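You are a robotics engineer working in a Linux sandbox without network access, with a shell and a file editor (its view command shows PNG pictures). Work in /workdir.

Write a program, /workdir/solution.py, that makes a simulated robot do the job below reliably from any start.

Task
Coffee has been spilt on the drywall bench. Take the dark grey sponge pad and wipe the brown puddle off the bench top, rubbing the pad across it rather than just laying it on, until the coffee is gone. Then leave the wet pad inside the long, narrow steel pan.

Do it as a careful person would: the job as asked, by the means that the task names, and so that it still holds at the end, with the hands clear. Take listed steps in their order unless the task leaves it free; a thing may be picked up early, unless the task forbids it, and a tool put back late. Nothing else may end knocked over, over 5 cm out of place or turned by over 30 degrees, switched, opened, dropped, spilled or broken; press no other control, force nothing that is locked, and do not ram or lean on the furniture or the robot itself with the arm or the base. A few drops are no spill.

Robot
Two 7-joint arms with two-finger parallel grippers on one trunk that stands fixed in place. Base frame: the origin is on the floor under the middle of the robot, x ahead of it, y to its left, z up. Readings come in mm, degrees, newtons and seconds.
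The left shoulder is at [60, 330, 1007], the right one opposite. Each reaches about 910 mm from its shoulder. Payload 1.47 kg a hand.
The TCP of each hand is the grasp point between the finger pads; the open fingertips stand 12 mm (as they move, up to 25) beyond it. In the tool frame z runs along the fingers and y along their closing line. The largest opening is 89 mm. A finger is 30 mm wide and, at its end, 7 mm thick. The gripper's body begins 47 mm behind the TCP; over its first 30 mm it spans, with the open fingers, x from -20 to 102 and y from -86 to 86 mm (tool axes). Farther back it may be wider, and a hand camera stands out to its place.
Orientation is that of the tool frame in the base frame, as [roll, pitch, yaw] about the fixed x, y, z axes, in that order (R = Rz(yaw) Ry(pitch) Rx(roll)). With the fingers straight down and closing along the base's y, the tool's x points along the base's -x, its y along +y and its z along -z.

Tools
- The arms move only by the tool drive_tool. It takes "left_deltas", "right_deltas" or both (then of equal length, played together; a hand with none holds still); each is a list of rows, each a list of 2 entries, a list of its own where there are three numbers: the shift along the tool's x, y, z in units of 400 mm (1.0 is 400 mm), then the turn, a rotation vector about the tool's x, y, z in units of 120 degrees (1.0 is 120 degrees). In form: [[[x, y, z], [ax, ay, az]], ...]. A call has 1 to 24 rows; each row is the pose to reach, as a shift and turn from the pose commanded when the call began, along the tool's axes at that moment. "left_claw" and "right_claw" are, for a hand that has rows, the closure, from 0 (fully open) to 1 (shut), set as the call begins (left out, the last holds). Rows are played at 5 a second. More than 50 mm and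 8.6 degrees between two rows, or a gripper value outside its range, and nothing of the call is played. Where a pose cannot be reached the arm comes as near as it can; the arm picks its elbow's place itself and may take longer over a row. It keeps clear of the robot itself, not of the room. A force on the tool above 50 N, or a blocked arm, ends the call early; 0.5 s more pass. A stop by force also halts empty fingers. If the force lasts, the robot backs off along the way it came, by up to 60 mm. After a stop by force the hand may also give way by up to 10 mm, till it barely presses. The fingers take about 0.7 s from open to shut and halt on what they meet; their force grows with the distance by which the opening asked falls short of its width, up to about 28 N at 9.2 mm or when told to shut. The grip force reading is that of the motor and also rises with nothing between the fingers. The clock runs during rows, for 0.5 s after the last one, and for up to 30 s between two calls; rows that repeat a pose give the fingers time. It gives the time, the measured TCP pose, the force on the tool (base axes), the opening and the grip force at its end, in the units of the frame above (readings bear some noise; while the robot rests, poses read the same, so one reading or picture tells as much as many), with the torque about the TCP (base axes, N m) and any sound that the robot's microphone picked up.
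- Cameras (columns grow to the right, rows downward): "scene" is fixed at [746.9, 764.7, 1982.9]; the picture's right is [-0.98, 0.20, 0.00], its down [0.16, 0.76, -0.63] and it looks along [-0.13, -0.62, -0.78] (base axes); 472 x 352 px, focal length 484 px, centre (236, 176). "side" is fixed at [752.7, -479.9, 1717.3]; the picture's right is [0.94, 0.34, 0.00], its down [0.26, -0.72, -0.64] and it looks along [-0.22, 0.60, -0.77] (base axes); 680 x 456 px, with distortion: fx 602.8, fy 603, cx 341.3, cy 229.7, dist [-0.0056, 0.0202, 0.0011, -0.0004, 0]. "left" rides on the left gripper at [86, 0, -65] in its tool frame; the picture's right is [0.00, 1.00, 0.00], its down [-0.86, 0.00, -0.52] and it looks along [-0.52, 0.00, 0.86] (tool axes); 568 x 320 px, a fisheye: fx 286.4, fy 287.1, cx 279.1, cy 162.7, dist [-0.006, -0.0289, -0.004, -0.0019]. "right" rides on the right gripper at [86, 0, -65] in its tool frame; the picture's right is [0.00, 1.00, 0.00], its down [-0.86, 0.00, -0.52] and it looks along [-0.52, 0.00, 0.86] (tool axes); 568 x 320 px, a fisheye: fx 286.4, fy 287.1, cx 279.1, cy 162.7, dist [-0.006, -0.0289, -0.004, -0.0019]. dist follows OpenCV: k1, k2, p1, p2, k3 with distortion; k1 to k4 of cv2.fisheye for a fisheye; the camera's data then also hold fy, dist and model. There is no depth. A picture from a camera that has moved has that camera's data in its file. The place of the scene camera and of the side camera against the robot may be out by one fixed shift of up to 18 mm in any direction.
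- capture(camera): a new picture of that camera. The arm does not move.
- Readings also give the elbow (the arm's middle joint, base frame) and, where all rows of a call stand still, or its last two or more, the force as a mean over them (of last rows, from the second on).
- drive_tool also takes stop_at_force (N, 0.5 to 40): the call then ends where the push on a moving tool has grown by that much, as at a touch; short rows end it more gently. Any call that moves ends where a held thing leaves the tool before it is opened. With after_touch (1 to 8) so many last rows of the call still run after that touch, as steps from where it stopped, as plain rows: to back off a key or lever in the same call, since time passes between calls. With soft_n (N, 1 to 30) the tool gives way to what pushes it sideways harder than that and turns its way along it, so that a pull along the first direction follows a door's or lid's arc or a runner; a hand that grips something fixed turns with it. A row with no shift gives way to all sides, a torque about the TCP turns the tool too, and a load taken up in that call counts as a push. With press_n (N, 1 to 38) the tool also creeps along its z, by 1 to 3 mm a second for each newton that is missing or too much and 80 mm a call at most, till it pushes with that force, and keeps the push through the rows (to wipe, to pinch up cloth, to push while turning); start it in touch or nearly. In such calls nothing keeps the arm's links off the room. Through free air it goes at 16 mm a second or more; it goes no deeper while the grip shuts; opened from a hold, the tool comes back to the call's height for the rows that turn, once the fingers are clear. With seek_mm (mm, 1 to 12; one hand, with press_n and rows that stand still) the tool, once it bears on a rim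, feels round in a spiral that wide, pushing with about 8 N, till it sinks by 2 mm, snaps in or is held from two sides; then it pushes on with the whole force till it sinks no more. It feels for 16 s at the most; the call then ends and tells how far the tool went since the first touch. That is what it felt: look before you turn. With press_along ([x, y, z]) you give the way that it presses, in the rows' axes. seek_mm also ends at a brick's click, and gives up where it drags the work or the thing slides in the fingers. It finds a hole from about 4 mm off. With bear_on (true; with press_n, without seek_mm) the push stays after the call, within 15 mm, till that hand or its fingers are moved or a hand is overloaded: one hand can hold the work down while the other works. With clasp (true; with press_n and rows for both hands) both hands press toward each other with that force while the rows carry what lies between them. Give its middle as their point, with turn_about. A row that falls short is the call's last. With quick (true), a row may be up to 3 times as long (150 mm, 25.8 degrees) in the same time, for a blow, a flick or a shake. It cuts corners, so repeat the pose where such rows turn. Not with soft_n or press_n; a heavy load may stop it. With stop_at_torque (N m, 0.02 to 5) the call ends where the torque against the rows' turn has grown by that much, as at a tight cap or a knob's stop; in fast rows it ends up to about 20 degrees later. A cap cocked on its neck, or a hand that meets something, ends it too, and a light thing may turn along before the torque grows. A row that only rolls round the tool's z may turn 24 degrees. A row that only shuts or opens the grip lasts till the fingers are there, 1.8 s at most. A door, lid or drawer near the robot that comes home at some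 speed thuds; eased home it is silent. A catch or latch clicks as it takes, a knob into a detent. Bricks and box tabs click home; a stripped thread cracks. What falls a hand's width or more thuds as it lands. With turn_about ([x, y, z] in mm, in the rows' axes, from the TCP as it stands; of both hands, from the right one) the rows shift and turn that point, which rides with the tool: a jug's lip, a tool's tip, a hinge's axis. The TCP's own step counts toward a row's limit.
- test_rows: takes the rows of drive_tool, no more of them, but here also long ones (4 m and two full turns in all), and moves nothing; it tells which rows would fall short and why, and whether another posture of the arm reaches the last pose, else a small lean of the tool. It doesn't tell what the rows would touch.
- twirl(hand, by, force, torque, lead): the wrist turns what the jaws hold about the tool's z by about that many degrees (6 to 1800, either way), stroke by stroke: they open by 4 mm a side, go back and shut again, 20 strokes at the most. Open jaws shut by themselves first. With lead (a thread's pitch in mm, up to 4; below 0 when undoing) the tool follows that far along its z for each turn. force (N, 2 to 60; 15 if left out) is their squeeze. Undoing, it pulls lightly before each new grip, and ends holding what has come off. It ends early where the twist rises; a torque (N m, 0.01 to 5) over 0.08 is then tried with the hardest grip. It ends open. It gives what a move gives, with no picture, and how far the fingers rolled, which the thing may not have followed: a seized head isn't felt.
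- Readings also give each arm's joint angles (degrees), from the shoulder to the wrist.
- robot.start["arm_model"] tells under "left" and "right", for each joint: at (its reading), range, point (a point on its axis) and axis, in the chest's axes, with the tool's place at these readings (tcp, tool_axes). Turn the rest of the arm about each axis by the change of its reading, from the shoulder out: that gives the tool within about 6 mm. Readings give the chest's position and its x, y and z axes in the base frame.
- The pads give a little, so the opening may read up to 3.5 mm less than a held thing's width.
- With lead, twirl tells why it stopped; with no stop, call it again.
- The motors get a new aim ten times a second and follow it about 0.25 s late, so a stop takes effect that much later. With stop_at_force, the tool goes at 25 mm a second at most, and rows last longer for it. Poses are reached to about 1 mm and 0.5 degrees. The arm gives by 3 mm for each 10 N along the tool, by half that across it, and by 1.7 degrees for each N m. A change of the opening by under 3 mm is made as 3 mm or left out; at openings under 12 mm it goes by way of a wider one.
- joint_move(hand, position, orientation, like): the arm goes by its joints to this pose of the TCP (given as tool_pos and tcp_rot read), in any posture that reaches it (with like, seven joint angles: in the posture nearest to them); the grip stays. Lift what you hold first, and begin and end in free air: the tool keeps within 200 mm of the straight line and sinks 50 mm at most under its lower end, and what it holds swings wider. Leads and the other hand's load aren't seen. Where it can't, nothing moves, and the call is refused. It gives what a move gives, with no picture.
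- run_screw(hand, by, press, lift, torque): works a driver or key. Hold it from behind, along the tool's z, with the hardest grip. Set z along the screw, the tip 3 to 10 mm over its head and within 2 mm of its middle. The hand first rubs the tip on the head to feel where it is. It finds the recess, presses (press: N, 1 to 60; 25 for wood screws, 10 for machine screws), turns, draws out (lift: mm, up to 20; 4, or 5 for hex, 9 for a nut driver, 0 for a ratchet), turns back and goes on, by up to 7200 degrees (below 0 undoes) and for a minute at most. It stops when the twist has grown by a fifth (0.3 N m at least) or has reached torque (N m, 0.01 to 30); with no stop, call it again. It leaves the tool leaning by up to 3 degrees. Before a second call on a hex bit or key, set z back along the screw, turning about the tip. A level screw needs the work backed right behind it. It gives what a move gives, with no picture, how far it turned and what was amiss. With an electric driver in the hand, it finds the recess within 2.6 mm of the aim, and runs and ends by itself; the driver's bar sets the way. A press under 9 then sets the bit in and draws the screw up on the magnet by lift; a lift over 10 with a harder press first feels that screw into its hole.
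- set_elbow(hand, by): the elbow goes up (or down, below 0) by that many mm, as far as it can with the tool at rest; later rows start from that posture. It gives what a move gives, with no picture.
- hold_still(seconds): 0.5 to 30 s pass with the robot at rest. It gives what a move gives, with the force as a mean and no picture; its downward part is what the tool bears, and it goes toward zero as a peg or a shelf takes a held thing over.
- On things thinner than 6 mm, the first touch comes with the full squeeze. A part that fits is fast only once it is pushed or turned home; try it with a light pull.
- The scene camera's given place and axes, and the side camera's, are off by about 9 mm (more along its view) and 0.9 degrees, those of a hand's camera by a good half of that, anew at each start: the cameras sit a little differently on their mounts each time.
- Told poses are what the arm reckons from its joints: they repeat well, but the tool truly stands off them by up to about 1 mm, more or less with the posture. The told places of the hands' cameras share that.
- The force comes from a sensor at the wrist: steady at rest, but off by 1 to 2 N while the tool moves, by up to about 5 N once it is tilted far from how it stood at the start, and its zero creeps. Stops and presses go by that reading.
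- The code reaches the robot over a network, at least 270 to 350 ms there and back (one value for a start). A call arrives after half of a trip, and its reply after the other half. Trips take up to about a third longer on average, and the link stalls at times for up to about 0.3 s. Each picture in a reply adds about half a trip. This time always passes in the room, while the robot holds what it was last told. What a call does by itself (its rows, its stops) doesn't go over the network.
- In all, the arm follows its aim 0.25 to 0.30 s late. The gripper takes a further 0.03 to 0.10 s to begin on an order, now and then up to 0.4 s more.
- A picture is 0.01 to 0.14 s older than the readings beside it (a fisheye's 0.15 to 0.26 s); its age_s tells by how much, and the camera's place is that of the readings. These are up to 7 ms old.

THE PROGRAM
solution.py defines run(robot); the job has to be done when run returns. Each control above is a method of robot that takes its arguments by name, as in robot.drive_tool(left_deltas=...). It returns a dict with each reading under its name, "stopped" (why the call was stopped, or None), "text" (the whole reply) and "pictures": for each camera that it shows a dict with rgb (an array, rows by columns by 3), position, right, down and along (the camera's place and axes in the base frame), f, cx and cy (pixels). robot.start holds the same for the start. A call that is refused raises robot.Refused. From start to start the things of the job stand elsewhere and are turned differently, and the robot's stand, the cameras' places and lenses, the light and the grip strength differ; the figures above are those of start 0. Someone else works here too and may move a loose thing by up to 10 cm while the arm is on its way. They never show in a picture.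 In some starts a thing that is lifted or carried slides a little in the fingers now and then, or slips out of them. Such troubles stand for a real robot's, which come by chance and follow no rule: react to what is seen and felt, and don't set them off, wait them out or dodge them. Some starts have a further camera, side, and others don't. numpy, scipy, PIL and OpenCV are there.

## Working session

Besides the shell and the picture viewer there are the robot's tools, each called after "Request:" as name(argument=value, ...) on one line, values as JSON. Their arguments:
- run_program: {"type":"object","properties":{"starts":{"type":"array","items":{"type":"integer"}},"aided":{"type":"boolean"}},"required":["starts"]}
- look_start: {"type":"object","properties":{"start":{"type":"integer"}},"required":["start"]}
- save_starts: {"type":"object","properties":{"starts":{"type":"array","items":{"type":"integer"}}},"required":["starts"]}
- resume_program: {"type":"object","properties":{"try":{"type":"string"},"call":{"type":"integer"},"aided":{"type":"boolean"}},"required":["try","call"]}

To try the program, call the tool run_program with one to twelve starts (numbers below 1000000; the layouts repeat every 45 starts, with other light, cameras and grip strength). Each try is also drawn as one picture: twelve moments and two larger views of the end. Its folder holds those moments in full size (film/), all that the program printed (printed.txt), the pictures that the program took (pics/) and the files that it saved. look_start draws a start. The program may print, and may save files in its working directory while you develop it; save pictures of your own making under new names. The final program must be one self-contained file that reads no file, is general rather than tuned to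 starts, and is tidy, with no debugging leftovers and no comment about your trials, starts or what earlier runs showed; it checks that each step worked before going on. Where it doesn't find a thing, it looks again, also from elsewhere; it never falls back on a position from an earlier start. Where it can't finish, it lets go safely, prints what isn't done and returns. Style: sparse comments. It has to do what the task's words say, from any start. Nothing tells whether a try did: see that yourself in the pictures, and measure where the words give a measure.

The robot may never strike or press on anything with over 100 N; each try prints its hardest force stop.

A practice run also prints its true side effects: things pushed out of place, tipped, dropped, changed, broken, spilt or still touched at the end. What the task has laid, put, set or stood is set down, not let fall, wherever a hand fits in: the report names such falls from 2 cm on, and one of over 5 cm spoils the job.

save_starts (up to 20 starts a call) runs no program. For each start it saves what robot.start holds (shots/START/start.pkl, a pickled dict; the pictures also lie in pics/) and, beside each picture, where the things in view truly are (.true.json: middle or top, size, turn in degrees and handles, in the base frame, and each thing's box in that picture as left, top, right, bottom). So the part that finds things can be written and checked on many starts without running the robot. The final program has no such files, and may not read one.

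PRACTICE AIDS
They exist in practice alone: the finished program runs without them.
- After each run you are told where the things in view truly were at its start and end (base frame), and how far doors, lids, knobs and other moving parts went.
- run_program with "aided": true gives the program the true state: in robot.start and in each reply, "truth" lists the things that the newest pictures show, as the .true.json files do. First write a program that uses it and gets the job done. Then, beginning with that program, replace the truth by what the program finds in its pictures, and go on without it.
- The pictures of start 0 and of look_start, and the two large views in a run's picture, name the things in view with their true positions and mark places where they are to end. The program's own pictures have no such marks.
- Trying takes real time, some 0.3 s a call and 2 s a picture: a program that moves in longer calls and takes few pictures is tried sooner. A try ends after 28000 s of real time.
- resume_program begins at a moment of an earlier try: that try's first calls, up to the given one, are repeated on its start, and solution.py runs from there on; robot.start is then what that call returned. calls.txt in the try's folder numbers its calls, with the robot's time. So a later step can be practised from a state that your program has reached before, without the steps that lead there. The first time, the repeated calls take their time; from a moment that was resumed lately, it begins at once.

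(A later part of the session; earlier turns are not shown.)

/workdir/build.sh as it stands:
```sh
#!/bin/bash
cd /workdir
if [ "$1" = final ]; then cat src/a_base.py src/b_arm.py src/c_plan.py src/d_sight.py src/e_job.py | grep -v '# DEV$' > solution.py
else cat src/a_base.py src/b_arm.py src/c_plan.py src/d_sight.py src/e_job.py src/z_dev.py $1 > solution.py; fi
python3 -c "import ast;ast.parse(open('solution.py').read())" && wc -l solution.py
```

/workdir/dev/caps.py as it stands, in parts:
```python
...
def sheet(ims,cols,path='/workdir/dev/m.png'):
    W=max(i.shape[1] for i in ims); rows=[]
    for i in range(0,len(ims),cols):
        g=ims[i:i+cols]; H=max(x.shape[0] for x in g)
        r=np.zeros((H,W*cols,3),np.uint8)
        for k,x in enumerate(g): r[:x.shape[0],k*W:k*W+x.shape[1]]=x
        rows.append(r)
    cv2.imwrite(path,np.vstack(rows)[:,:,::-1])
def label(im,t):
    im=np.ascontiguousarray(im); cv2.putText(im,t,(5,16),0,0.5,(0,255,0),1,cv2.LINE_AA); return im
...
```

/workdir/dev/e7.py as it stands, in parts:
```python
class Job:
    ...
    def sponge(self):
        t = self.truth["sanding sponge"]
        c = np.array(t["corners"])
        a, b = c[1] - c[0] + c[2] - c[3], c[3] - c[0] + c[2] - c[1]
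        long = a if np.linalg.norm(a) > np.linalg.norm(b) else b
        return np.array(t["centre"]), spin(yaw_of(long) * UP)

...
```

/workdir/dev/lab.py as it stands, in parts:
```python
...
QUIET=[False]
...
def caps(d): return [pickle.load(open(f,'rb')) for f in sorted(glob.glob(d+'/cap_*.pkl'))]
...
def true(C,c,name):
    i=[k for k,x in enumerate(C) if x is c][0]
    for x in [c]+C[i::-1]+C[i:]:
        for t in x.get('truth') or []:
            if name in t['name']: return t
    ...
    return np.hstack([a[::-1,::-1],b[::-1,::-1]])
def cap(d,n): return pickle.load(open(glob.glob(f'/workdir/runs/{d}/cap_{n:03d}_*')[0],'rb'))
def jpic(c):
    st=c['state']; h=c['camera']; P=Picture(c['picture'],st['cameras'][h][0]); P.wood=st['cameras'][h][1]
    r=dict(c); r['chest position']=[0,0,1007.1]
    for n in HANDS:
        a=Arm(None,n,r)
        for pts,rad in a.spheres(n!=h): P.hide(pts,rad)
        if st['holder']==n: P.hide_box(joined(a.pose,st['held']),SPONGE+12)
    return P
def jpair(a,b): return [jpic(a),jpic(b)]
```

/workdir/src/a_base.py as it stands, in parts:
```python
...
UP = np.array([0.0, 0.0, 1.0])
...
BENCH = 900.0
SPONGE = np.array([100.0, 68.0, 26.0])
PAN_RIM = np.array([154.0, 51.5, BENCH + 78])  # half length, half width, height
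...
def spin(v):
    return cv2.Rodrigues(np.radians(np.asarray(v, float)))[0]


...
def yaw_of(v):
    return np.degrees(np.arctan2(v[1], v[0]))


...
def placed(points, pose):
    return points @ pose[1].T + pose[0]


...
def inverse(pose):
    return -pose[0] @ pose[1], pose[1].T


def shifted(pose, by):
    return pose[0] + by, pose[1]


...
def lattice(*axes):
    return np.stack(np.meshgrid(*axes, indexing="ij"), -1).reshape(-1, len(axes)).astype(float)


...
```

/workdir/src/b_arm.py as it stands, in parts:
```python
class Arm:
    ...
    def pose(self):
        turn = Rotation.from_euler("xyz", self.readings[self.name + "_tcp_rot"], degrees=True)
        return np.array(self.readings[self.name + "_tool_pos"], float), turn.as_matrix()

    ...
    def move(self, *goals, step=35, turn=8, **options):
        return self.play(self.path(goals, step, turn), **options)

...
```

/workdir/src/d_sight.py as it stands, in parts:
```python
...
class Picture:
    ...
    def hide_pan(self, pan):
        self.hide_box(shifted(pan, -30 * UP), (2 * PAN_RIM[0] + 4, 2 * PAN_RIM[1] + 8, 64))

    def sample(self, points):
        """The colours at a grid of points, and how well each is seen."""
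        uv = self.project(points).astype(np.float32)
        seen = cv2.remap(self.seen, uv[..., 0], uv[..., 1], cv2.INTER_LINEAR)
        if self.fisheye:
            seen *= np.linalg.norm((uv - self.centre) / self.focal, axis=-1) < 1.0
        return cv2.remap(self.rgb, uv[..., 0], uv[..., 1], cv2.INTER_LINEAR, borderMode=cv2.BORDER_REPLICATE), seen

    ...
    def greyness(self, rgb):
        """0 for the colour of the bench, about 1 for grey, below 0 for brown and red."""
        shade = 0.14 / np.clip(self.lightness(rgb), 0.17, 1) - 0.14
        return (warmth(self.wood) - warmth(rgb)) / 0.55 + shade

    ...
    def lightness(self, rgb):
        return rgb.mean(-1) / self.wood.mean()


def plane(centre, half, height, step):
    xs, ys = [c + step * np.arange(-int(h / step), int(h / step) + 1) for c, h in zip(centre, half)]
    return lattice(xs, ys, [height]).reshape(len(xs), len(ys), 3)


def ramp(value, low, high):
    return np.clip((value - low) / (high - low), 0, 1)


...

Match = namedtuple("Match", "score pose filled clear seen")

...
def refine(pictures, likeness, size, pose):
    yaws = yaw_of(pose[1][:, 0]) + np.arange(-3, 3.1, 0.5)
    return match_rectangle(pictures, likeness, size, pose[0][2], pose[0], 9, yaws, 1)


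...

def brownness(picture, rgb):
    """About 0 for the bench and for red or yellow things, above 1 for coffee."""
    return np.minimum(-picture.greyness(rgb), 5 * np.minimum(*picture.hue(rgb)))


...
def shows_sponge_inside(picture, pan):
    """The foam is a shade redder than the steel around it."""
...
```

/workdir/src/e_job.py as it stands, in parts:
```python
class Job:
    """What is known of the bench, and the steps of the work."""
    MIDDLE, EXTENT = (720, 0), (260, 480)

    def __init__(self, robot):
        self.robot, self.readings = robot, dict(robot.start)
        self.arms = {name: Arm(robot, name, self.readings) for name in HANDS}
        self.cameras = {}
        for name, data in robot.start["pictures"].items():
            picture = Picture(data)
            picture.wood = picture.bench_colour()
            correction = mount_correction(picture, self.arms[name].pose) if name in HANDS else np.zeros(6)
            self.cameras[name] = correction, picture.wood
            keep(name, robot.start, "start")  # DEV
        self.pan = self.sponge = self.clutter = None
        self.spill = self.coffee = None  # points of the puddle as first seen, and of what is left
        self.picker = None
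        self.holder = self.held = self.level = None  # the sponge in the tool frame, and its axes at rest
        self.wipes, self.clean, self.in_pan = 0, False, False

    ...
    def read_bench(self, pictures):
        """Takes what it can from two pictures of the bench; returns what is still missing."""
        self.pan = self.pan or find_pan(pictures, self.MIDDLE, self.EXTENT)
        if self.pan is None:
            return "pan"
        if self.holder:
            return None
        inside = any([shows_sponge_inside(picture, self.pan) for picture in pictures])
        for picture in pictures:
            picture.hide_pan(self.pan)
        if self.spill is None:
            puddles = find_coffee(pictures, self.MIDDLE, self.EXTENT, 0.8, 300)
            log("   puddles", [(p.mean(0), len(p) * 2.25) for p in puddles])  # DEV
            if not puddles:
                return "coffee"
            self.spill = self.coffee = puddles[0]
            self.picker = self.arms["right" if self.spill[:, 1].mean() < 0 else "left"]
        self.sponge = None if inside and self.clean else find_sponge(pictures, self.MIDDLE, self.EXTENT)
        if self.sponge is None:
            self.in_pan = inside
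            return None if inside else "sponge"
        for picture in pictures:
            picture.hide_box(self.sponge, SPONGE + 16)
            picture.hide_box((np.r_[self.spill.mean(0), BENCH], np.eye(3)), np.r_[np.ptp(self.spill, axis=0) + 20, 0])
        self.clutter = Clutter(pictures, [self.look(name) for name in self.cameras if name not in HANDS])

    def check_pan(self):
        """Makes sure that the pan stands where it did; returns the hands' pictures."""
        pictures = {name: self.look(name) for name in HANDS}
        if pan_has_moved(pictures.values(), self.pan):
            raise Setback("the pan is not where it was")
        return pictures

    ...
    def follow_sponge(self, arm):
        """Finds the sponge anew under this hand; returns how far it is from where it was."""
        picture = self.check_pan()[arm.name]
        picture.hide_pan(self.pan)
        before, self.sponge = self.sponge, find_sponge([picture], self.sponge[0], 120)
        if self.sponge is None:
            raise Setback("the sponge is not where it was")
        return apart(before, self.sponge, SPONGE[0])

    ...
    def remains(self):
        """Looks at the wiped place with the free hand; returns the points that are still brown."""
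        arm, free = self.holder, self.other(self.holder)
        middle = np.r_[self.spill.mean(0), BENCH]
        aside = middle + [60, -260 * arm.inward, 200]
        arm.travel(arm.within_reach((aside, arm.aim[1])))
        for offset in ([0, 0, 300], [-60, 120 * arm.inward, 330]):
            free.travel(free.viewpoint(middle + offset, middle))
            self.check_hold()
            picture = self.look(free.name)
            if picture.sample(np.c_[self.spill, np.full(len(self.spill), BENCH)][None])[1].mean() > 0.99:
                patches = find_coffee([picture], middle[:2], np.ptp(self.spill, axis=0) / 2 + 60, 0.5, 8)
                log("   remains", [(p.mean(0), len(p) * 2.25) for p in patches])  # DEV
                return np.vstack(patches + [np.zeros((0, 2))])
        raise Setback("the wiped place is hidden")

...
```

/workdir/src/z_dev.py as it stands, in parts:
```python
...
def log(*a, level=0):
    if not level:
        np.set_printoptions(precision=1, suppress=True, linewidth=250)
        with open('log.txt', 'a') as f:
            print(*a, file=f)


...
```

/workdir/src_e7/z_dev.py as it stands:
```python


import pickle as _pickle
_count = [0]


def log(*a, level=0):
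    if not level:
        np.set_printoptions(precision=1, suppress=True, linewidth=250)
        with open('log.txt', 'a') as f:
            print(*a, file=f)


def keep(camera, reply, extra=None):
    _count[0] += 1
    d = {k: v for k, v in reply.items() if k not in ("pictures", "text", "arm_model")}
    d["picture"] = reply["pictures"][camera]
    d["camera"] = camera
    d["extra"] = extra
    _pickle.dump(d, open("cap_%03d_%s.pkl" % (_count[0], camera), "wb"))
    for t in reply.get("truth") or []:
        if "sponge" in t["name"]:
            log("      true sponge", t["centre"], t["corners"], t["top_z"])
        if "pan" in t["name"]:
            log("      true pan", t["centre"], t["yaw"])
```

```bash
cd /workdir && python3 - <<'E'
exec(open('/workdir/dev/lab.py').read())
QUIET[0]=True
for d in sorted(glob.glob('runs/01[34]_*')):
    C=caps(d); S=[c for c in C if c['extra']=='survey'][:2]+[c for c in C if str(c['extra']).endswith('remains')][:1]
    sp=[c['state']['spill'] for c in C if 'state' in c and c['state']['spill'] is not None][0]
    out=[]
    for c in S:
        P=jpic(c); g=plane(sp.mean(0),(200,260),BENCH,1.5); rgb,seen=P.sample(g); b=seen*brownness(P,cv2.GaussianBlur(rgb,(0,0),1))
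        lab,n=ndimage.label(b>0.45)
        o=[(np.round(g[lab==k][:,:2].mean(0)-sp.mean(0)).astype(int).tolist(),int((lab==k).sum()*2.25),round(float(b[lab==k].max()),2)) for k in range(1,n+1) if (lab==k).sum()*2.25>=8]
        out.append(c['camera'][0]+str(c['extra'])[-3:]+str(o))
    print(d[-7:],' '.join(out)[:330])
E
```

```text
start45 rvey[([0, 2], 5181, 3.28)] lvey[([0, -4], 5040, 3.48)] lins[]
start47 rvey[([-1, -3], 5091, 3.31)] lvey[([2, 5], 4779, 3.2)] lins[]
start48 rvey[([0, 3], 5078, 3.36)] lvey[([0, -3], 5118, 3.29)] lins[]
start49 rvey[([2, -3], 5082, 3.3)] lvey[([-1, 4], 5019, 3.53)] lins[]
start53 rvey[([1, 0], 4889, 2.79)] lvey[([3, 2], 4783, 2.89)]
start59 rvey[([-1, 1], 5046, 3.19)] lvey[([2, -1], 4905, 3.52)] lins[]
start60 rvey[([1, -2], 5107, 3.23)] lvey[([-1, 3], 5060, 3.41)] lins[]
start62 rvey[([-1, -3], 5046, 3.47)] lvey[([0, 3], 4974, 3.79)] lins[]
start66 rvey[([-2, -2], 5175, 3.36)] lvey[([2, 4], 5071, 3.47)] lins[]
start69 rvey[([-3, -1], 4995, 3.24)] lvey[([4, 2], 4920, 2.93)] lins[]
start70 rvey[([4, -1], 5114, 3.22)] lvey[([-3, 1], 5154, 3.86)] lins[]
start72 rvey[([-2, 1], 5134, 3.42)] lvey[([3, -1], 5208, 3.57)] lins[]
start73 rvey[([5, -1], 5004, 3.22)] lvey[([-6, 3], 4695, 3.48)] lins[]
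start74 rvey[([1, 0], 4986, 3.25)] lvey[([0, 2], 4844, 3.1)] lins[]
```

```bash
cd /workdir && python3 - <<'E'
def sub(path,a,b):
    s=open(path).read(); assert s.count(a)==1,(path,a); open(path,'w').write(s.replace(a,b))
J='src/e_job.py'
sub(J,"np.ptp(self.spill, axis=0) / 2 + 60","np.ptp(self.spill, axis=0) / 2 + 90")
sub(J,'''        self.check_pan()
        log("down", down[0])  # DEV
''','''        close = refine([self.check_pan()[arm.name]], like_steel, 2 * PAN_RIM[:2], self.pan).pose
        across = self.pan[1][:, 1]
        off = (placed(placed(down[0], inverse(self.pan)), close) - down[0]) @ across * across
        over, down = shifted(over, off), shifted(down, off)
        arm.move(over)
        log("down", down[0], "off", off)  # DEV
''')
E
./build.sh
```

```text
991 solution.py
```

Request:
run_program(starts=[53,59,60,74,63,55], aided=true)

```text
start 53: the program ran to its end; ended at 460 s after 198 calls; force stops 0; side effects: none; picture: runs/015_start53/film.png
truly, at the start (base frame, mm): sanding sponge middle [816.0, -150.0, 913.0]; mud pan middle [531.0, 0.0, 939.0], turned -86.0 degrees; dust mask middle [521.0, -450.0, 932.0], turned -90.0 degrees
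truly, at the end (base frame, mm): sanding sponge middle [637.0, -1.0, 934.0]; mud pan middle [531.0, 0.0, 939.0], turned -86.0 degrees; rubber float middle [596.0, 250.0, 937.0], turned 5.0 degrees; dust mask middle [521.0, -450.0, 932.0], turned -90.0 degrees
Trying again: the pan is not where it was
Trying again: the pan is not where it was
Trying again: the pan is not where it was
Trying again: the pan is not where it was
Trying again: the pan is not where it was
Trying again: the pan is not where it was
Trying again: the pan is not where it was
Trying again: the pan is not where it was
Trying again: the pan is not where it was
Trying again: the pan is not where it was
Not done: the sponge is not in the pan.

start 59: the program ran to its end; ended at 156 s after 70 calls; force stops 0; side effects: none; picture: runs/015_start59/film.png
truly, at the start (base frame, mm): sanding sponge middle [816.0, -100.0, 913.0]; mud pan middle [850.0, 209.0, 939.0], turned -85.0 degrees; rubber float middle [596.0, 300.0, 937.0], turned 5.0 degrees
truly, at the end (base frame, mm): sanding sponge middle [862.0, 178.0, 938.0]; mud pan middle [850.0, 209.0, 939.0], turned -85.0 degrees; rubber float middle [596.0, 300.0, 937.0], turned 5.0 degrees; dust mask middle [585.0, -400.0, 932.0], turned -90.0 degrees; joint compound tub middle [616.0, 520.0, 970.0], turned -90.0 degrees

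start 60: the program ran to its end; ended at 136 s after 57 calls; force stops 0; side effects: none; picture: runs/015_start60/film.png
truly, at the start (base frame, mm): sanding sponge middle [766.0, -100.0, 913.0]; mud pan middle [830.0, 147.0, 939.0], turned -98.0 degrees; rubber float middle [546.0, 300.0, 937.0], turned 5.0 degrees
truly, at the end (base frame, mm): sanding sponge middle [835.0, 114.0, 938.0]; mud pan middle [830.0, 147.0, 939.0], turned -98.0 degrees; dust mask middle [566.0, -350.0, 932.0], turned -90.0 degrees; rubber float middle [546.0, 300.0, 937.0], turned 5.0 degrees; joint compound tub middle [566.0, 520.0, 970.0], turned -90.0 degrees

start 74: the program ran to its end; ended at 154 s after 69 calls; force stops 0; side effects: none; picture: runs/015_start74/film.png
truly, at the start (base frame, mm): sanding sponge middle [816.0, -150.0, 913.0]; mud pan middle [856.0, 276.0, 939.0], turned -115.0 degrees; rubber float middle [596.0, 250.0, 937.0], turned 5.0 degrees; dust mask middle [616.0, -385.0, 932.0], turned -90.0 degrees
truly, at the end (base frame, mm): sanding sponge middle [859.0, 279.0, 938.0]; mud pan middle [856.0, 276.0, 939.0], turned -115.0 degrees; rubber float middle [596.0, 250.0, 937.0], turned 5.0 degrees; dust mask middle [616.0, -385.0, 932.0], turned -90.0 degrees; joint compound tub middle [616.0, 470.0, 970.0], turned -90.0 degrees

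start 63: the program ran to its end; ended at 138 s after 57 calls; force stops 0; side effects: none; picture: runs/015_start63/film.png
truly, at the start (base frame, mm): sanding sponge middle [766.0, -100.0, 913.0]; mud pan middle [808.0, 118.0, 939.0], turned -96.0 degrees; dust mask middle [488.0, -400.0, 932.0], turned -90.0 degrees
truly, at the end (base frame, mm): sanding sponge middle [818.0, 117.0, 938.0]; mud pan middle [808.0, 118.0, 939.0], turned -96.0 degrees; rubber float middle [546.0, 300.0, 937.0], turned 5.0 degrees; dust mask middle [488.0, -400.0, 932.0], turned -90.0 degrees; joint compound tub middle [566.0, 520.0, 970.0], turned -90.0 degrees

start 55: the program ran to its end; ended at 135 s after 57 calls; force stops 0; side effects: none; picture: runs/015_start55/film.png
truly, at the start (base frame, mm): sanding sponge middle [766.0, -150.0, 913.0]; mud pan middle [729.0, 270.0, 939.0], turned 86.0 degrees; rubber float middle [546.0, 250.0, 937.0], turned 5.0 degrees
truly, at the end (base frame, mm): sanding sponge middle [731.0, 268.0, 938.0]; mud pan middle [729.0, 270.0, 939.0], turned 86.0 degrees; rubber float middle [546.0, 250.0, 937.0], turned 5.0 degrees; joint compound tub middle [566.0, 470.0, 970.0], turned -90.0 degrees; dust mask middle [677.0, -450.0, 932.0], turned -90.0 degrees
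truly, parts that move: mud mixer speed dial turns from 0 (shut) to 120 (open) degrees: 0 at the start, 0 to 0 on the way, 0 at the end
```

```bash
cd /workdir && grep -v TRUE runs/015_start53/log.txt | head -110 | cut -c1-170
```

```text
   mount [ 2.  -0.2  8.4  0.1 -0.  -0.3] -0.5761706068253175
   mount [-0.7  4.4 12.   0.   0.1  0.1] -0.5773000132243312
left [ 539.  233. 1285.] [ -4. -35. -34.] F [-0.1  0.   0.6] w 88.8 g 0.1 t 5.9 miss 0.8  
left [ 580.  256. 1284.] [ -5. -42.  -9.] F [ 0.1 -0.8  0.3] w 88.8 g 0.0 t 7.8 miss 0.3  
right [ 544. -246. 1278.] [  4. -35.  34.] F [ 0.1 -0.2 -0.3] w 88.8 g 0.0 t 13.5 miss 0.6  
right [ 580. -256. 1284.] [  5. -42.   9.] F [ 0.3 -0.1 -0.2] w 88.8 g 0.0 t 15.4 miss 0.6  
   look 5 right survey
   look 6 left survey
   pan [536.7   2.9 978. ] 94.5 score 1.54 filled 0.98 clear 0.55 seen 0.99
   inside score 0.0093995165
   inside score 0.040607423
   puddles [(array([ 647.7, -196. ]), 4612.5)]
   sponge 0 [ 814.9 -146.4  922. ] 88.0 fit 0.78 filled 0.97 clear 0.81 seen 1.00
   sponge 90 [479.8 400.6 962. ] 90.0 fit 0.40 filled 0.94 clear 0.46 seen 0.94
   look 7 scene survey.read_bench
   look 8 side survey.read_bench
pick right room pull
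left [ 563.  212. 1292.] [-34. -22.   2.] F [-0.2  0.3  0.7] w 88.8 g 0.1 t 21.4 miss 0.3  
right [ 776. -155. 1004.] [  7. -30.  14.] F [0.3 0.  0. ] w 88.8 g 0.1 t 24.8 miss 0.8  
   look 9 right draw_nearer.follow_sponge.check_pan
   look 10 left draw_nearer.follow_sponge.check_pan
   pan check [539.7   4.3 978. ] 94.0 gain 0.00 filled 0.97 clear 0.55 seen 1.00
   sponge 0 [ 815.8 -150.4  922. ] 87.5 fit 0.91 filled 0.96 clear 0.95 seen 1.00
   sponge 90 [ 826.9 -146.8  962. ] 87.5 fit 0.46 filled 0.75 clear 0.71 seen 1.00
right [ 776. -156. 1003.] [  7. -30.  14.] F [ 0.3  0.1 -0.4] w 36.0 g 0.0 t 28.4 miss 0.4  
right [ 861. -148.  966.] [ -1. -36.  -2.] F [ 0.7 -0.2  0. ] w 36.0 g 0.1 t 30.9 miss 0.6  
right [ 860. -148.  935.] [ -1. -36.  -2.] F [0.4 0.1 0.1] w 36.0 g 0.1 t 33.0 miss 0.6  
right [ 806. -146.  935.] [ -1. -36.  -2.] F [ 0.4  0.4 -0.2] w 36.0 g 0.1 t 35.5 miss 1.2  
right [ 807. -146.  985.] [ -1. -36.  -2.] F [0.5 0.4 0.4] w 36.0 g 0.0 t 37.0 miss 0.4  
right [ 717. -158. 1003.] [  8. -30.  15.] F [0.4 0.2 0. ] w 36.0 g 0.0 t 39.1 miss 0.4  
right [ 717. -159. 1003.] [  8. -30.  15.] F [ 0.1  0.1 -0.1] w 88.8 g 0.2 t 41.2 miss 0.4  
   look 11 right draw_nearer.follow_sponge.check_pan
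   look 12 left draw_nearer.follow_sponge.check_pan
   pan check [539.7   4.3 978. ] 94.0 gain 0.00 filled 0.97 clear 0.54 seen 1.00
   sponge 0 [ 759.9 -147.5  922. ] 88.0 fit 0.90 filled 0.96 clear 0.94 seen 1.00
   sponge 90 [ 748.  -145.1  962. ] 88.0 fit 0.46 filled 0.75 clear 0.71 seen 1.00
pick right room grasp
left [ 563.  212. 1292.] [-34. -22.   2.] F [-0.1 -0.4  0.7] w 88.8 g 0.1 t 44.2 miss 0.6  
right [ 737. -169. 1013.] [-0. -6. 88.] F [ 0.2 -0.2 -0.2] w 88.8 g 0.0 t 49.8 miss 1.8  
   look 13 right grasp.follow_sponge.check_pan
   look 14 left grasp.follow_sponge.check_pan
   pan check [538.7   4.2 978. ] 94.5 gain -0.00 filled 0.98 clear 0.53 seen 1.00
   sponge 0 [ 759.9 -146.5  922. ] 87.5 fit 0.90 filled 0.97 clear 0.93 seen 0.99
   sponge 90 [ 762.9 -120.4  962. ] 89.0 fit 0.46 filled 0.83 clear 0.62 seen 0.75
right [ 758. -164.  953.] [-0. -6. 88.] F [ 0.1  0.2 -0.3] w 88.8 g 0.0 t 53.8 miss 0.5  
   look 15 right grasp.follow_sponge.check_pan
   look 16 left grasp.follow_sponge.check_pan
   pan check [539.6   4.2 978. ] 94.5 gain -0.00 filled 0.97 clear 0.55 seen 1.00
   sponge 0 [ 759.9 -146.5  922. ] 87.5 fit 0.88 filled 0.97 clear 0.91 seen 1.00
   sponge 90 [759.3 -97.5 962. ] 89.0 fit 0.57 filled 0.83 clear 0.74 seen 0.63
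right [ 758. -163.  931.] [-0. -6. 88.] F [0.  0.1 0.2] w 88.8 g 0.1 t 57.0 miss 0.6  
right [ 758. -164.  933.] [-0. -6. 88.] F [ 0.6 -0.4  2.3] w 51.6 g 5.3 t 59.2 miss 2.3  
   look 17 right pick_up.grasp
right [ 740. -168. 1000.] [-0. -6. 88.] F [-0.1 -0.1 -0.8] w 51.2 g 4.7 t 61.7 miss 0.6  
left [ 563.  212. 1292.] [-34. -22.   2.] F [-0.2 -0.2  0.5] w 88.8 g 0.0 t 63.3 miss 0.6  
right [ 654. -158.  990.] [ -5.   3. -32.] F [ 0.2 -0.1  0.2] w 51.2 g 3.9 t 68.8 miss 0.9  
   look 18 right wipe_up.wipe.check_pan
   look 19 left wipe_up.wipe.check_pan
   pan check [537.7   3.8 978. ] 94.0 gain -0.00 filled 0.98 clear 0.52 seen 0.96
right [ 655. -158.  945.] [ -5.   3. -32.] F [0.4 0.  0. ] w 51.2 g 3.7 t 71.4 miss 0.7  
right [ 655. -157.  932.] [ -5.   3. -32.] F [-0.2 -0.6  3.8] w 51.6 g 5.8 t 73.0 miss 3.3  
right [ 619. -223.  930.] [ -5.   3. -33.] F [-1.6 -2.   4. ] w 51.6 g 5.6 t 78.7 miss 1.8  
right [ 624. -228.  931.] [ -5.   3. -33.] F [-0.7 -2.6  3.6] w 51.6 g 5.7 t 84.4 miss 4.0  
right [ 601. -213.  930.] [ -5.   3. -33.] F [-1.8 -2.2  4.2] w 51.6 g 5.4 t 90.1 miss 3.1  
right [ 614. -221.  930.] [ -5.   3. -33.] F [-1.4 -2.3  4.1] w 51.6 g 5.6 t 96.0 miss 3.2  
right [ 634. -191.  930.] [ -5.   3. -33.] F [-1.5 -2.5  4.7] w 51.6 g 5.3 t 97.5 miss 2.9  
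right [ 635. -188.  954.] [ -5.   3. -32.] F [ 0.1  0.  -0.2] w 51.2 g 4.2 t 99.0 miss 0.7  
right [ 659. -447. 1100.] [ -5.   3. -32.] F [ 0.1 -0.1 -0.3] w 51.2 g 3.8 t 102.8 miss 0.3  
left [ 617. -169. 1099.] [-21. -23. -42.] F [0.1 0.1 0.6] w 88.8 g 0.0 t 106.8 miss 1.0  
   look 20 left wipe_up.remains
   remains []
left [ 602.  152. 1261.] [-45.  -0.  -0.] F [0.  0.1 0.4] w 88.8 g 0.1 t 110.8 miss 0.7  
right [ 553.  -25. 1118.] [39.  0.  0.] F [-0.1 -0.7 -0.4] w 51.2 g 4.4 t 114.7 miss 0.8  
left [ 602.  151. 1261.] [-45.   0.   0.] F [-0.2  0.   0.5] w 70.0 g 0.1 t 116.6 miss 0.4  
left [ 601.   66. 1177.] [-45.   0.   0.] F [-0.1  0.5  0.7] w 70.0 g 0.1 t 118.3 miss 0.8  
left [ 602.   13. 1123.] [-45.   0.   0.] F [-0.6  0.3  0.6] w 70.0 g 0.1 t 122.2 miss 0.6  
left [ 602.   13. 1124.] [-45.   0.   0.] F [-0.1  0.1  0.7] w 19.6 g 4.9 t 124.5 miss 0.4  
right [ 553.  -25. 1118.] [39.  0.  0.] F [-0.3 -0.6 -0.3] w 82.0 g 0.1 t 126.6 miss 0.8  
right [ 553.  -69. 1172.] [39. -0.  0.] F [ 0.  -0.5 -0.3] w 82.0 g 0.0 t 128.5 miss 0.4  
right [ 565. -292. 1305.] [ 37. -24. -15.] F [ 0.2 -0.7 -0.3] w 82.0 g 0.0 t 131.5 miss 1.0  
left [ 534.   35. 1116.] [-0.  0. 94.] F [-0.1 -0.1  0.1] w 19.6 g 5.0 t 136.4 miss 1.1  
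left [ 534.   35. 1057.] [-0.  0. 94.] F [ 0.2 -0.3  0. ] w 19.6 g 5.5 t 139.7 miss 0.3  
   look 21 right put_in_pan.check_pan
   look 22 left put_in_pan.check_pan
   pan check [ 441.6 -113.   978. ] 6.0 gain -0.01 filled 0.97 clear 0.56 seen 0.73
left [ 529.   35. 1057.] [-0.  0. 94.] F [ 0.2 -0.2  0. ] w 19.6 g 5.3 t 142.4 miss 0.4  
down [529.2  34.4 971. ] off [-5.  -0.4  0. ]
left [530.  35. 971.] [-0.  0. 94.] F [0.2 0.2 1.5] w 19.6 g 4.7 t 147.2 miss 10.2 stopped in row 10 (left hand): the force on the tool changed by as much as was asked; t
   look 23 right put_in_pan.check_pan
   look 24 left put_in_pan.check_pan
   pan check [ 440.6 -113.1  978. ] 5.0 gain 0.21 filled 0.96 clear 0.56 seen 0.55
left [ 528.   34. 1056.] [-0.  0. 94.] F [ 0.2 -0.1  0.3] w 19.6 g 5.0 t 151.0 miss 1.0  
SETBACK the pan is not where it was
left [ 580.  255. 1283.] [ -5. -42.  -9.] F [ 0.  -0.7  0.3] w 19.6 g 4.8 t 156.2 miss 1.4  
right [ 580. -256. 1284.] [  5. -42.   9.] F [ 0.3  0.5 -0.4] w 82.0 g 0.0 t 159.9 miss 0.5  
   look 25 right survey
   look 26 left survey
   pan [536.7   2.9 978. ] 94.5 score 1.52 filled 0.98 clear 0.54 seen 1.00
right [ 564. -292. 1305.] [ 37. -24. -14.] F [-0.1 -0.5 -0.3] w 82.0 g 0.1 t 164.3 miss 1.3  
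left [ 534.   34. 1117.] [-0.  0. 94.] F [ 0.3 -0.1 -0.1] w 19.6 g 4.5 t 169.4 miss 1.0  
left [ 534.   34. 1056.] [-0.  0. 94.] F [ 0.  -0.4  0.1] w 19.6 g 5.1 t 172.7 miss 1.1  
   look 27 right put_in_pan.check_pan
   look 28 left put_in_pan.check_pan
   pan check [ 441.6 -113.   978. ] 5.5 gain -0.00 filled 0.97 clear 0.56 seen 0.72
left [ 528.   34. 1056.] [ 0. -0. 94.] F [ 0.5  0.  -0.1] w 19.6 g 5.4 t 175.4 miss 1.1  
down [528.5  34.4 971. ] off [-5.8 -0.5  0. ]
left [528.  34. 971.] [-0.  0. 94.] F [0.2 0.4 1.9] w 19.6 g 4.4 t 180.1 miss 10.3 stopped in row 10 (left hand): the force on the tool changed by as much as was asked; t
   look 29 right put_in_pan.check_pan
   look 30 left put_in_pan.check_pan
   pan check [ 441.7 -114.   978. ] 5.5 gain 0.21 filled 0.96 clear 0.57 seen 0.55
```

```bash
cd /workdir && python3 - <<'E'
def sub(path,a,b):
    s=open(path).read(); assert s.count(a)==1,(path,a); open(path,'w').write(s.replace(a,b))
D='src/d_sight.py'; J='src/e_job.py'
s=open(D).read(); i=s.index('Match = namedtuple'); j=s.index('def brownness')
s=s[:i]+'''def front_edge(pictures):
    """The x at which the bench top begins."""
    grid, wood = plane((520, 0), (220, 400), BENCH, 4), False
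    for picture in pictures:
        rgb, seen = picture.sample(grid)
        wood = wood | (np.abs(picture.greyness(rgb)) < 0.35) & (seen > 0.9)
    return grid[np.argmax(wood.mean(1) > 0.25), 0, 0]


def like_steel(picture, rgb):
    return ramp(picture.greyness(rgb), 0.25, 0.6)


def like_sponge(picture, rgb):
    return like_steel(picture, rgb) * ramp(picture.lightness(rgb), 1.05, 0.85)


Outline = namedtuple("Outline", "likeness size height overhang")
Match = namedtuple("Match", "score pose filled clear seen")
PAN_TOP = Outline(like_steel, 2 * PAN_RIM[:2], PAN_RIM[2], 35)
SPONGE_FACE = Outline(like_sponge, (98, 66), BENCH + 22, 0)
SPONGE_SIDE = Outline(like_sponge, (98, 28), BENCH + 62, -15)


def match_outline(pictures, outline, centre, reach, yaws, step, front=-np.inf):
    """The best place on the bench for a level rectangle that is filled with its likeness and clear of it all round."""
    likeness, size, height, overhang = outline
    margin = 6 + 0.1 * size[1]
    half = np.asarray(reach) + np.hypot(*size) / 2 + margin + 2 * step
    grid = plane(centre, np.broadcast_to(half, 2), height, step)
    total = np.zeros(grid.shape[:2] + (2,), np.float32)
    for picture in pictures:
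        rgb, seen = picture.sample(grid)
        total += np.dstack([(2 * likeness(picture, rgb) - 1) * seen, seen])
    total = cv2.GaussianBlur(total / np.maximum(total[..., 1:], 1), (0, 0), max(2 / step, 0.6))
    inner = [2 * int(s / step / 2) + 1 for s in size]
    outer = [n + 2 * round(margin / step) for n in inner]
    span = int(np.hypot(*grid.shape[:2]) / 2) if step > 2 else grid.shape[0] // 2
    offsets = lattice(*[np.arange(-span, span + 1)] * 2).reshape(2 * span + 1, -1, 2)
    matches = []
    for yaw in yaws:
        R = spin(yaw * UP)
        turned = offsets @ R[:2, :2].T
        rows, columns = (turned + np.array(grid.shape[:2]) // 2).astype(np.float32).transpose(2, 0, 1)
        layers = cv2.remap(total, columns, rows, cv2.INTER_LINEAR)
        inside, whole = [cv2.boxFilter(layers, -1, (n[1], n[0]), normalize=False, borderType=cv2.BORDER_CONSTANT)
                         for n in (inner, outer)]
        around, inside = (whole - inside) / (np.prod(outer) - np.prod(inner)), inside / np.prod(inner)
        places = centre[:2] + step * turned
        allowed = (np.abs(turned) * step <= reach).all(-1) & (places[..., 0] - np.abs(R[0, :2]) @ size / 2 > front - overhang)
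        score = np.where(allowed, 1.5 * inside[..., 0] - around[..., 0], -9)
        at = np.unravel_index(np.argmax(score), score.shape)
        filled, ringed = [0.5 + 0.5 * part[at][0] / max(part[at][1], 0.05) for part in (inside, around)]
        matches.append(Match(score[at], (np.r_[places[at], height], R), filled, 1 - ringed, min(inside[at][1], around[at][1])))
    return max(matches, key=lambda match: match.score)


def refine(pictures, outline, pose):
    return match_outline(pictures, outline, pose[0], 9, yaw_of(pose[1][:, 0]) + np.arange(-3, 3.1, 0.5), 1)


def locate(pictures, outline, near, reach, front):
    return refine(pictures, outline, match_outline(pictures, outline, near, reach, range(0, 180, 4), 4, front).pose)


def find_pan(pictures, near, reach, front):
    match = locate(pictures, PAN_TOP, near, reach, front)
    log("   pan", match.pose[0], round(yaw_of(match.pose[1][:, 0]), 1), "score %.2f filled %.2f clear %.2f seen %.2f" % (match.score, *match[2:]))  # DEV
    return match.pose if match.filled > 0.85 and match.clear > 0.42 and match.seen > 0.6 else None


def pan_has_moved(pictures, pan, front):
    """Whether another place explains the pictures clearly better."""
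    here, best = refine(pictures, PAN_TOP, pan), locate(pictures, PAN_TOP, pan[0], 120, front)
    log("   pan check", best.pose[0], round(yaw_of(best.pose[1][:, 0]), 1), "gain %.2f filled %.2f clear %.2f seen %.2f" % (best.score - here.score, *here[2:]))  # DEV
    return best.score - here.score > 0.12


def find_sponge(pictures, near, reach, front):
    """The pose of the sponge's middle, whether it lies flat or stands on edge, or None."""
    best = 0.62, None
    for outline, tipped in ((SPONGE_FACE, 0), (SPONGE_SIDE, 90)):
        match = locate(pictures, outline, near, reach, front)
        fit = match.filled + match.clear - 1
        log("   sponge", tipped, match.pose[0], round(yaw_of(match.pose[1][:, 0]), 1), "fit %.2f filled %.2f clear %.2f seen %.2f" % (fit, *match[2:]))  # DEV
        if fit > best[0] and match.seen > 0.5:
            R = match.pose[1] @ spin([tipped, 0, 0])
            best = fit, (np.r_[match.pose[0][:2], BENCH + np.abs(R[2]) @ SPONGE / 2], R)
    return best[1]


'''+s[j:]
open(D,'w').write(s)
sub(J,"MIDDLE, EXTENT = (720, 0), (260, 480)","MIDDLE, EXTENT = np.array([700, 0]), np.array([280, 480])")
sub(J,"self.pan = self.sponge = self.clutter = None","self.front = self.pan = self.sponge = self.clutter = None")
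sub(J,"        self.pan = self.pan or find_pan(pictures, self.MIDDLE, self.EXTENT)","        self.front = self.front or front_edge(pictures)\n        log('   front', self.front)  # DEV\n        self.pan = self.pan or find_pan(pictures, self.MIDDLE, self.EXTENT, self.front)")
sub(J,"self.sponge = None if inside and self.clean else find_sponge(pictures, self.MIDDLE, self.EXTENT)","self.sponge = find_sponge(pictures, self.MIDDLE, self.EXTENT, self.front)")
sub(J,"pan_has_moved(pictures.values(), self.pan)","pan_has_moved(pictures.values(), self.pan, self.front)")
sub(J,"find_sponge([picture], self.sponge[0], 120)","find_sponge([picture], self.sponge[0], 120, self.front)")
sub(J,"refine([self.check_pan()[arm.name]], like_steel, 2 * PAN_RIM[:2], self.pan).pose","refine([self.check_pan()[arm.name]], PAN_TOP, self.pan).pose")
E
cat > dev/survstat.py <<'E'
exec(open('/workdir/dev/lab.py').read())
OUT=[]
def log(*a,level=0): OUT.append(' '.join(str(x) for x in a).strip())
M,X=np.array([700,0]),np.array([280,480])
for d in sorted(sum([glob.glob('/workdir/runs/'+g) for g in sys.argv[1].split(',')],[])):
    C=caps(d); S=[c for c in C if c['extra']=='survey']
    front=front_edge(jpair(*S[:2]))
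    for a,b in ((S[:2]),(S[-2:])):
        P=jpair(a,b); OUT.clear(); pan=find_pan(P,M,X,front)
        if pan is not None:
            [shows_sponge_inside(p,pan) for p in P]; [p.hide_pan(pan) for p in P]; find_sponge(P,M,X,front)
        print(d[-11:],front,true(C,a,'sponge')['centre'],'|',' | '.join(o.split(' filled')[0].replace('inside score ','')[:44] for o in OUT))
E
python3 dev/survstat.py '013_*,014_*,015_*'; python3 - <<'E'
exec(open('/workdir/dev/lab.py').read())
for n in (21,23,27,29):
    a,b=cap('015_start53',n),cap('015_start53',n+1); print(pan_has_moved(jpair(a,b),a['state']['pan'],480))
E
```

```text
013_start45 428.0 [766.0, -100.0, 913.0] | pan [758.  117.5 978. ] 153.5 score 2.22 | 0.016780853 | 0.016733782 | sponge 0 [ 765.5 -101.3  922. ] 88.0 fit 0.8 | sponge 90 [ 768.2 -111.4  962. ] 88.0 fit 0.
013_start45 428.0 [710.0, 140.0, 938.0] | pan [758.  117.5 978. ] 153.5 score 2.22 | 0.054961428 | 0.06916596 | sponge 0 [ 875.  -369.1  922. ] 92.5 fit 0.3 | sponge 90 [ 836.7 -362.4  962. ] 91.5 fit 0.
013_start47 480.0 [816.0, -100.0, 913.0] | pan [776.8 179.9 978. ] 102.5 score 1.97 | 0.023013745 | 0.015311457 | sponge 0 [ 811.4 -103.9  922. ] 87.5 fit 0.7 | sponge 90 [ 880.3 -366.2  962. ] 93.0 fit 0.
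013_start47 480.0 [765.0, 249.0, 938.0] | pan [777.7 180.1 978. ] 102.5 score 1.99 | 0.038049445 | 0.062825255 | sponge 0 [ 922.1 -370.5  922. ] 92.0 fit 0.2 | sponge 90 [ 878.7 -361.   962. ] 92.5 fit 0.
014_start48 428.0 [766.0, -150.0, 913.0] | pan [595.5 -18.1 978. ] 10.5 score 1.92 | 0.007305626 | 0.021213472 | sponge 0 [ 763.8 -150.3  922. ] 88.0 fit 0.8 | sponge 90 [ 835.3 -407.5  962. ] 92.5 fit 0.
014_start48 428.0 [563.0, -20.0, 938.0] | pan [595.7 -19.1 978. ] 10.5 score 1.93 | 0.055528462 | 0.06982913 | sponge 0 [ 872.8 -418.2  922. ] 93.0 fit 0.3 | sponge 90 [603.1 454.9 962. ] 36.5 fit 0.40
014_start49 484.0 [816.0, -200.0, 913.0] | pan [831.5 108.2 978. ] 119.5 score 2.12 | 0.02480776 | 0.029698512 | sponge 0 [ 816.1 -201.2  922. ] 88.5 fit 0.7 | sponge 90 [637.6 465.2 962. ] 37.0 fit 0.33
014_start49 484.0 [801.0, 173.0, 938.0] | pan [832.  107.4 978. ] 119.5 score 2.13 | 0.04640713 | 0.061982013 | sponge 0 [ 926.6 -472.4  922. ] 92.5 fit 0.3 | sponge 90 [556.  457.6 962. ] 85.5 fit 0.21
014_start53 480.0 [816.0, -150.0, 913.0] | pan [537.8   3.1 978. ] 94.5 score 1.55 | 0.009819661 | 0.040689345 | sponge 0 [ 814.9 -148.1  922. ] 88.0 fit 0.7 | sponge 90 [652.9 464.8 962. ] 47.0 fit 0.43
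014_start53 480.0 [816.0, -150.0, 913.0] | pan [535.8   2.8 978. ] 94.5 score 1.69 | 0.012240204 | 0.033630777 | sponge 0 [ 812. -147.  922.] 86.5 fit 0.76 | sponge 90 [ 803.6 -153.7  962. ] 85.5 fit 0.
014_start59 480.0 [816.0, -100.0, 913.0] | pan [850.2 206.8 978. ] 95.5 score 2.19 | 0.02266992 | 0.007743368 | sponge 0 [ 816.5 -101.1  922. ] 88.0 fit 0.8 | sponge 90 [ 885.8 -362.7  962. ] 92.0 fit 0.
014_start59 480.0 [848.0, 213.0, 917.0] | pan [851.2 206.9 978. ] 95.5 score 2.19 | 0.035303995 | 0.04993196 | sponge 0 [ 929.  -370.2  922. ] 93.0 fit 0.4 | sponge 90 [ 885.8 -362.7  962. ] 91.5 fit 0.
014_start60 428.0 [766.0, -100.0, 913.0] | pan [829.1 147.3 978. ] 82.0 score 2.15 | 0.031283747 | 0.01658004 | sponge 0 [763.6 -98.3 922. ] 87.5 fit 0.79 | sponge 90 [ 834.7 -362.5  962. ] 92.5 fit 0.
014_start60 428.0 [581.0, 258.0, 1235.0] | pan [829.1 147.3 978. ] 82.0 score 2.18 | 0.026711438 | 0.015945934 | sponge 0 [ 871.9 -366.2  922. ] 92.5 fit 0.3 | sponge 90 [ 834.7 -362.5  962. ] 93.0 fit 0.
014_start62 424.0 [766.0, -200.0, 913.0] | pan [631.    2.4 978. ] 166.5 score 2.12 | 0.02045661 | 0.016818132 | sponge 0 [ 760.1 -199.2  922. ] 88.0 fit 0.7 | sponge 90 [607.4 464.4 962. ] 18.0 fit 0.37
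014_start62 424.0 [579.0, 19.0, 938.0] | pan [631.    2.4 978. ] 166.0 score 2.08 | 0.06173989 | 0.07 | sponge 0 [ 868.2 -462.4  922. ] 92.0 fit 0.4 | sponge 90 [ 830.  -454.8  962. ] 91.5 fit 0.
014_start66 428.0 [766.0, -150.0, 913.0] | pan [733.8  -1.8 978. ] 16.0 score 2.07 | 0.010970945 | 0.008785275 | sponge 0 [ 765.3 -149.8  922. ] 89.0 fit 0.8 | sponge 90 [ 836.3 -408.5  962. ] 91.5 fit 0.
014_start66 428.0 [682.0, -21.0, 938.0] | pan [733.8  -1.8 978. ] 16.0 score 2.13 | 0.051513437 | 0.07 | sponge 0 [ 874.7 -418.2  922. ] 92.5 fit 0.3 | sponge 90 [604.9 457.5 962. ] 35.5 fit 0.44
014_start69 476.0 [816.0, -150.0, 913.0] | pan [662.2  34.8 978. ] 143.5 score 1.99 | 0.019125909 | 0.01803865 | sponge 0 [ 813.4 -153.1  922. ] 90.0 fit 0.7 | sponge 90 [ 777.  -156.9  962. ] 84.5 fit 0.
014_start69 476.0 [663.0, 33.0, 938.0] | pan [663.6  35.  978. ] 143.0 score 2.10 | 0.054246347 | 0.07 | sponge 0 [ 923.9 -421.4  922. ] 93.0 fit 0.3 | sponge 90 [640.2 477.  962. ] 35.0 fit 0.26
014_start70 432.0 [766.0, -150.0, 913.0] | pan [691.9 198.4 978. ] 88.0 score 2.26 | 0.025089666 | 0.018049197 | sponge 0 [ 765.8 -149.4  922. ] 88.0 fit 0.7 | sponge 90 [ 769.5 -155.7  962. ] 92.5 fit 0.
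014_start70 432.0 [689.0, 197.0, 938.0] | pan [691.9 198.4 978. ] 88.0 score 2.26 | 0.040378116 | 0.06525487 | sponge 0 [ 888. -404.  922.] 3.0 fit 0.38 | sponge 90 [596.9 473.  962. ] 27.0 fit 0.28
014_start72 428.0 [766.0, -150.0, 913.0] | pan [753.9 107.6 978. ] 71.5 score 2.20 | 0.027002888 | 0.021818599 | sponge 0 [ 766.9 -148.4  922. ] 87.5 fit 0.8 | sponge 90 [ 734.7 -152.3  962. ] 86.5 fit 0.
014_start72 428.0 [756.0, 107.0, 938.0] | pan [753.9 107.6 978. ] 71.5 score 2.26 | 0.059059042 | 0.06771854 | sponge 0 [ 873.7 -418.2  922. ] 93.0 fit 0.3 | sponge 90 [604.2 459.1 962. ] 34.5 fit 0.38
014_start73 476.0 [816.0, -200.0, 913.0] | pan [808.9   8.2 978. ] 6.5 score 2.05 | 0.0151366545 | 0.013286625 | sponge 0 [ 813.9 -196.1  922. ] 92.0 fit 0.6 | sponge 90 [ 911.1 -421.1  962. ] 3.0 fit 0.2
014_start73 476.0 [764.0, 4.0, 938.0] | pan [809.9   8.3 978. ] 6.5 score 2.03 | 0.053533338 | 0.06991396 | sponge 0 [ 935.1 -449.1  922. ] 3.0 fit 0.37 | sponge 90 [644.1 464.9 962. ] 34.0 fit 0.25
014_start74 476.0 [816.0, -150.0, 913.0] | pan [851.2 271.2 978. ] 65.5 score 2.16 | 0.054303966 | 0.013841859 | sponge 0 [ 810.8 -150.   922. ] 88.5 fit 0.7 | sponge 90 [ 878.4 -409.   962. ] 92.5 fit 0.
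014_start74 476.0 [579.0, 258.0, 1236.0] | pan [851.2 271.2 978. ] 65.5 score 2.18 | 0.053155195 | 0.012570304 | sponge 0 [591.5 481.6 922. ] 164.0 fit 0.27 | sponge 90 [637.5 458.6 962. ] 32.5 fit 0.31
015_start53 480.0 [816.0, -150.0, 913.0] | pan [536.8   3.  978. ] 94.5 score 1.54 | 0.009388398 | 0.040519956 | sponge 0 [ 814.9 -147.1  922. ] 88.0 fit 0.7 | sponge 90 [650.8 464.1 962. ] 44.5 fit 0.42
015_start53 480.0 [583.0, 258.0, 1237.0] | pan [536.8   3.  978. ] 94.5 score 1.53 | 0.008763769 | 0.041978296 | sponge 0 [ 922.7 -417.5  922. ] 92.5 fit 0.3 | sponge 90 [577.  482.1 962. ] 95.0 fit 0.16
015_start55 428.0 [766.0, -150.0, 913.0] | pan [733.5 272.  978. ] 86.0 score 2.19 | 0.021645606 | 0.0075282697 | sponge 0 [ 767.9 -146.5  922. ] 88.0 fit 0.7 | sponge 90 [ 837.3 -406.4  962. ] 91.5 fit 0.
015_start55 428.0 [731.0, 268.0, 938.0] | pan [733.5 272.  978. ] 86.0 score 2.21 | 0.028584955 | 0.05571551 | sponge 0 [ 875.7 -417.1  922. ] 92.5 fit 0.4 | sponge 90 [606.3 457.4 962. ] 33.0 fit 0.37
015_start59 480.0 [816.0, -100.0, 913.0] | pan [850.2 206.8 978. ] 95.5 score 2.18 | 0.02279513 | 0.0078749545 | sponge 0 [ 815.5 -101.1  922. ] 88.0 fit 0.8 | sponge 90 [ 885.8 -362.7  962. ] 92.0 fit 0.
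015_start59 480.0 [862.0, 178.0, 938.0] | pan [851.2 206.9 978. ] 95.5 score 2.21 | 0.044879347 | 0.05968253 | sponge 0 [ 929.  -370.2  922. ] 93.0 fit 0.4 | sponge 90 [ 885.8 -362.7  962. ] 92.5 fit 0.
015_start60 428.0 [766.0, -100.0, 913.0] | pan [829.1 147.3 978. ] 82.0 score 2.15 | 0.031226443 | 0.016269354 | sponge 0 [763.6 -98.3 922. ] 87.5 fit 0.79 | sponge 90 [ 834.8 -363.5  962. ] 92.5 fit 0.
015_start60 428.0 [835.0, 114.0, 938.0] | pan [829.1 147.3 978. ] 82.0 score 2.18 | 0.0447138 | 0.056553334 | sponge 0 [ 872.9 -366.2  922. ] 92.5 fit 0.4 | sponge 90 [ 835.7 -362.5  962. ] 92.5 fit 0.
015_start63 428.0 [766.0, -100.0, 913.0] | pan [806.7 115.5 978. ] 84.0 score 2.18 | 0.023759782 | 0.017281497 | sponge 0 [ 763.5 -102.3  922. ] 87.5 fit 0.8 | sponge 90 [733.6 -67.2 962. ] 90.0 fit 0.43
015_start63 428.0 [818.0, 117.0, 938.0] | pan [806.7 115.5 978. ] 84.0 score 2.26 | 0.03664982 | 0.056801587 | sponge 0 [785.5  -9.9 922. ] 174.0 fit 0.23 | sponge 90 [ 834.7 -362.5  962. ] 92.5 fit 0.
015_start74 476.0 [816.0, -150.0, 913.0] | pan [851.2 271.2 978. ] 65.5 score 2.16 | 0.053497512 | 0.01486687 | sponge 0 [ 810.8 -150.   922. ] 88.5 fit 0.7 | sponge 90 [650.7 468.8 962. ] 58.5 fit 0.34
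015_start74 476.0 [859.0, 279.0, 938.0] | pan [851.2 271.2 978. ] 65.5 score 2.16 | 0.048038095 | 0.051936515 | sponge 0 [594.1 483.6 922. ] 157.0 fit 0.26 | sponge 90 [639.7 458.7 962. ] 34.5 fit 0.31
   pan check [535.2  -1.2 978. ] 94.0 gain -0.00 filled 0.97 clear 0.56 seen 0.73
False
   pan check [534.2  -1.4 978. ] 95.5 gain 0.00 filled 0.96 clear 0.56 seen 0.55
False
   pan check [535.2  -1.2 978. ] 94.0 gain 0.00 filled 0.97 clear 0.56 seen 0.72
False
   pan check [534.2  -1.4 978. ] 95.5 gain -0.00 filled 0.96 clear 0.57 seen 0.55
False
```

```bash
cd /workdir && python3 - <<'E'
exec(open('/workdir/dev/lab.py').read())
QUIET[0]=True
ims=[]
for d in ('015_start53','015_start74','014_start60','014_start59','015_start55','013_start47','015_start63','014_start49','014_start70'):
    C=caps('runs/'+d); S=[c for c in C if c['extra']=='survey']
    t=true(C,S[0],'pan'); pan=(np.r_[t['centre'][:2],978.],spin(t['yaw']*UP))
    for c in S[:2]+S[-2:]:
        P=jpic(c); rgb,seen=P.sample(placed(plane((0,0),(160,56),0,1),pan)); rgb=cv2.GaussianBlur(rgb,(0,0),2)
        red=np.log((rgb[...,0]+4)/(rgb[...,1]+4)); red-=np.median(red[20:-20,15:-15])
        im=np.vstack([(rgb*(0.4+0.6*seen[...,None])).transpose(1,0,2),np.dstack([np.clip(128+red.T*1200,0,255)]*3)]).astype(np.uint8)
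        ims.append(label(im,d[-2:]+' '+c['camera']))
sheet(ims,4)
E
```

```text
(no output)
```

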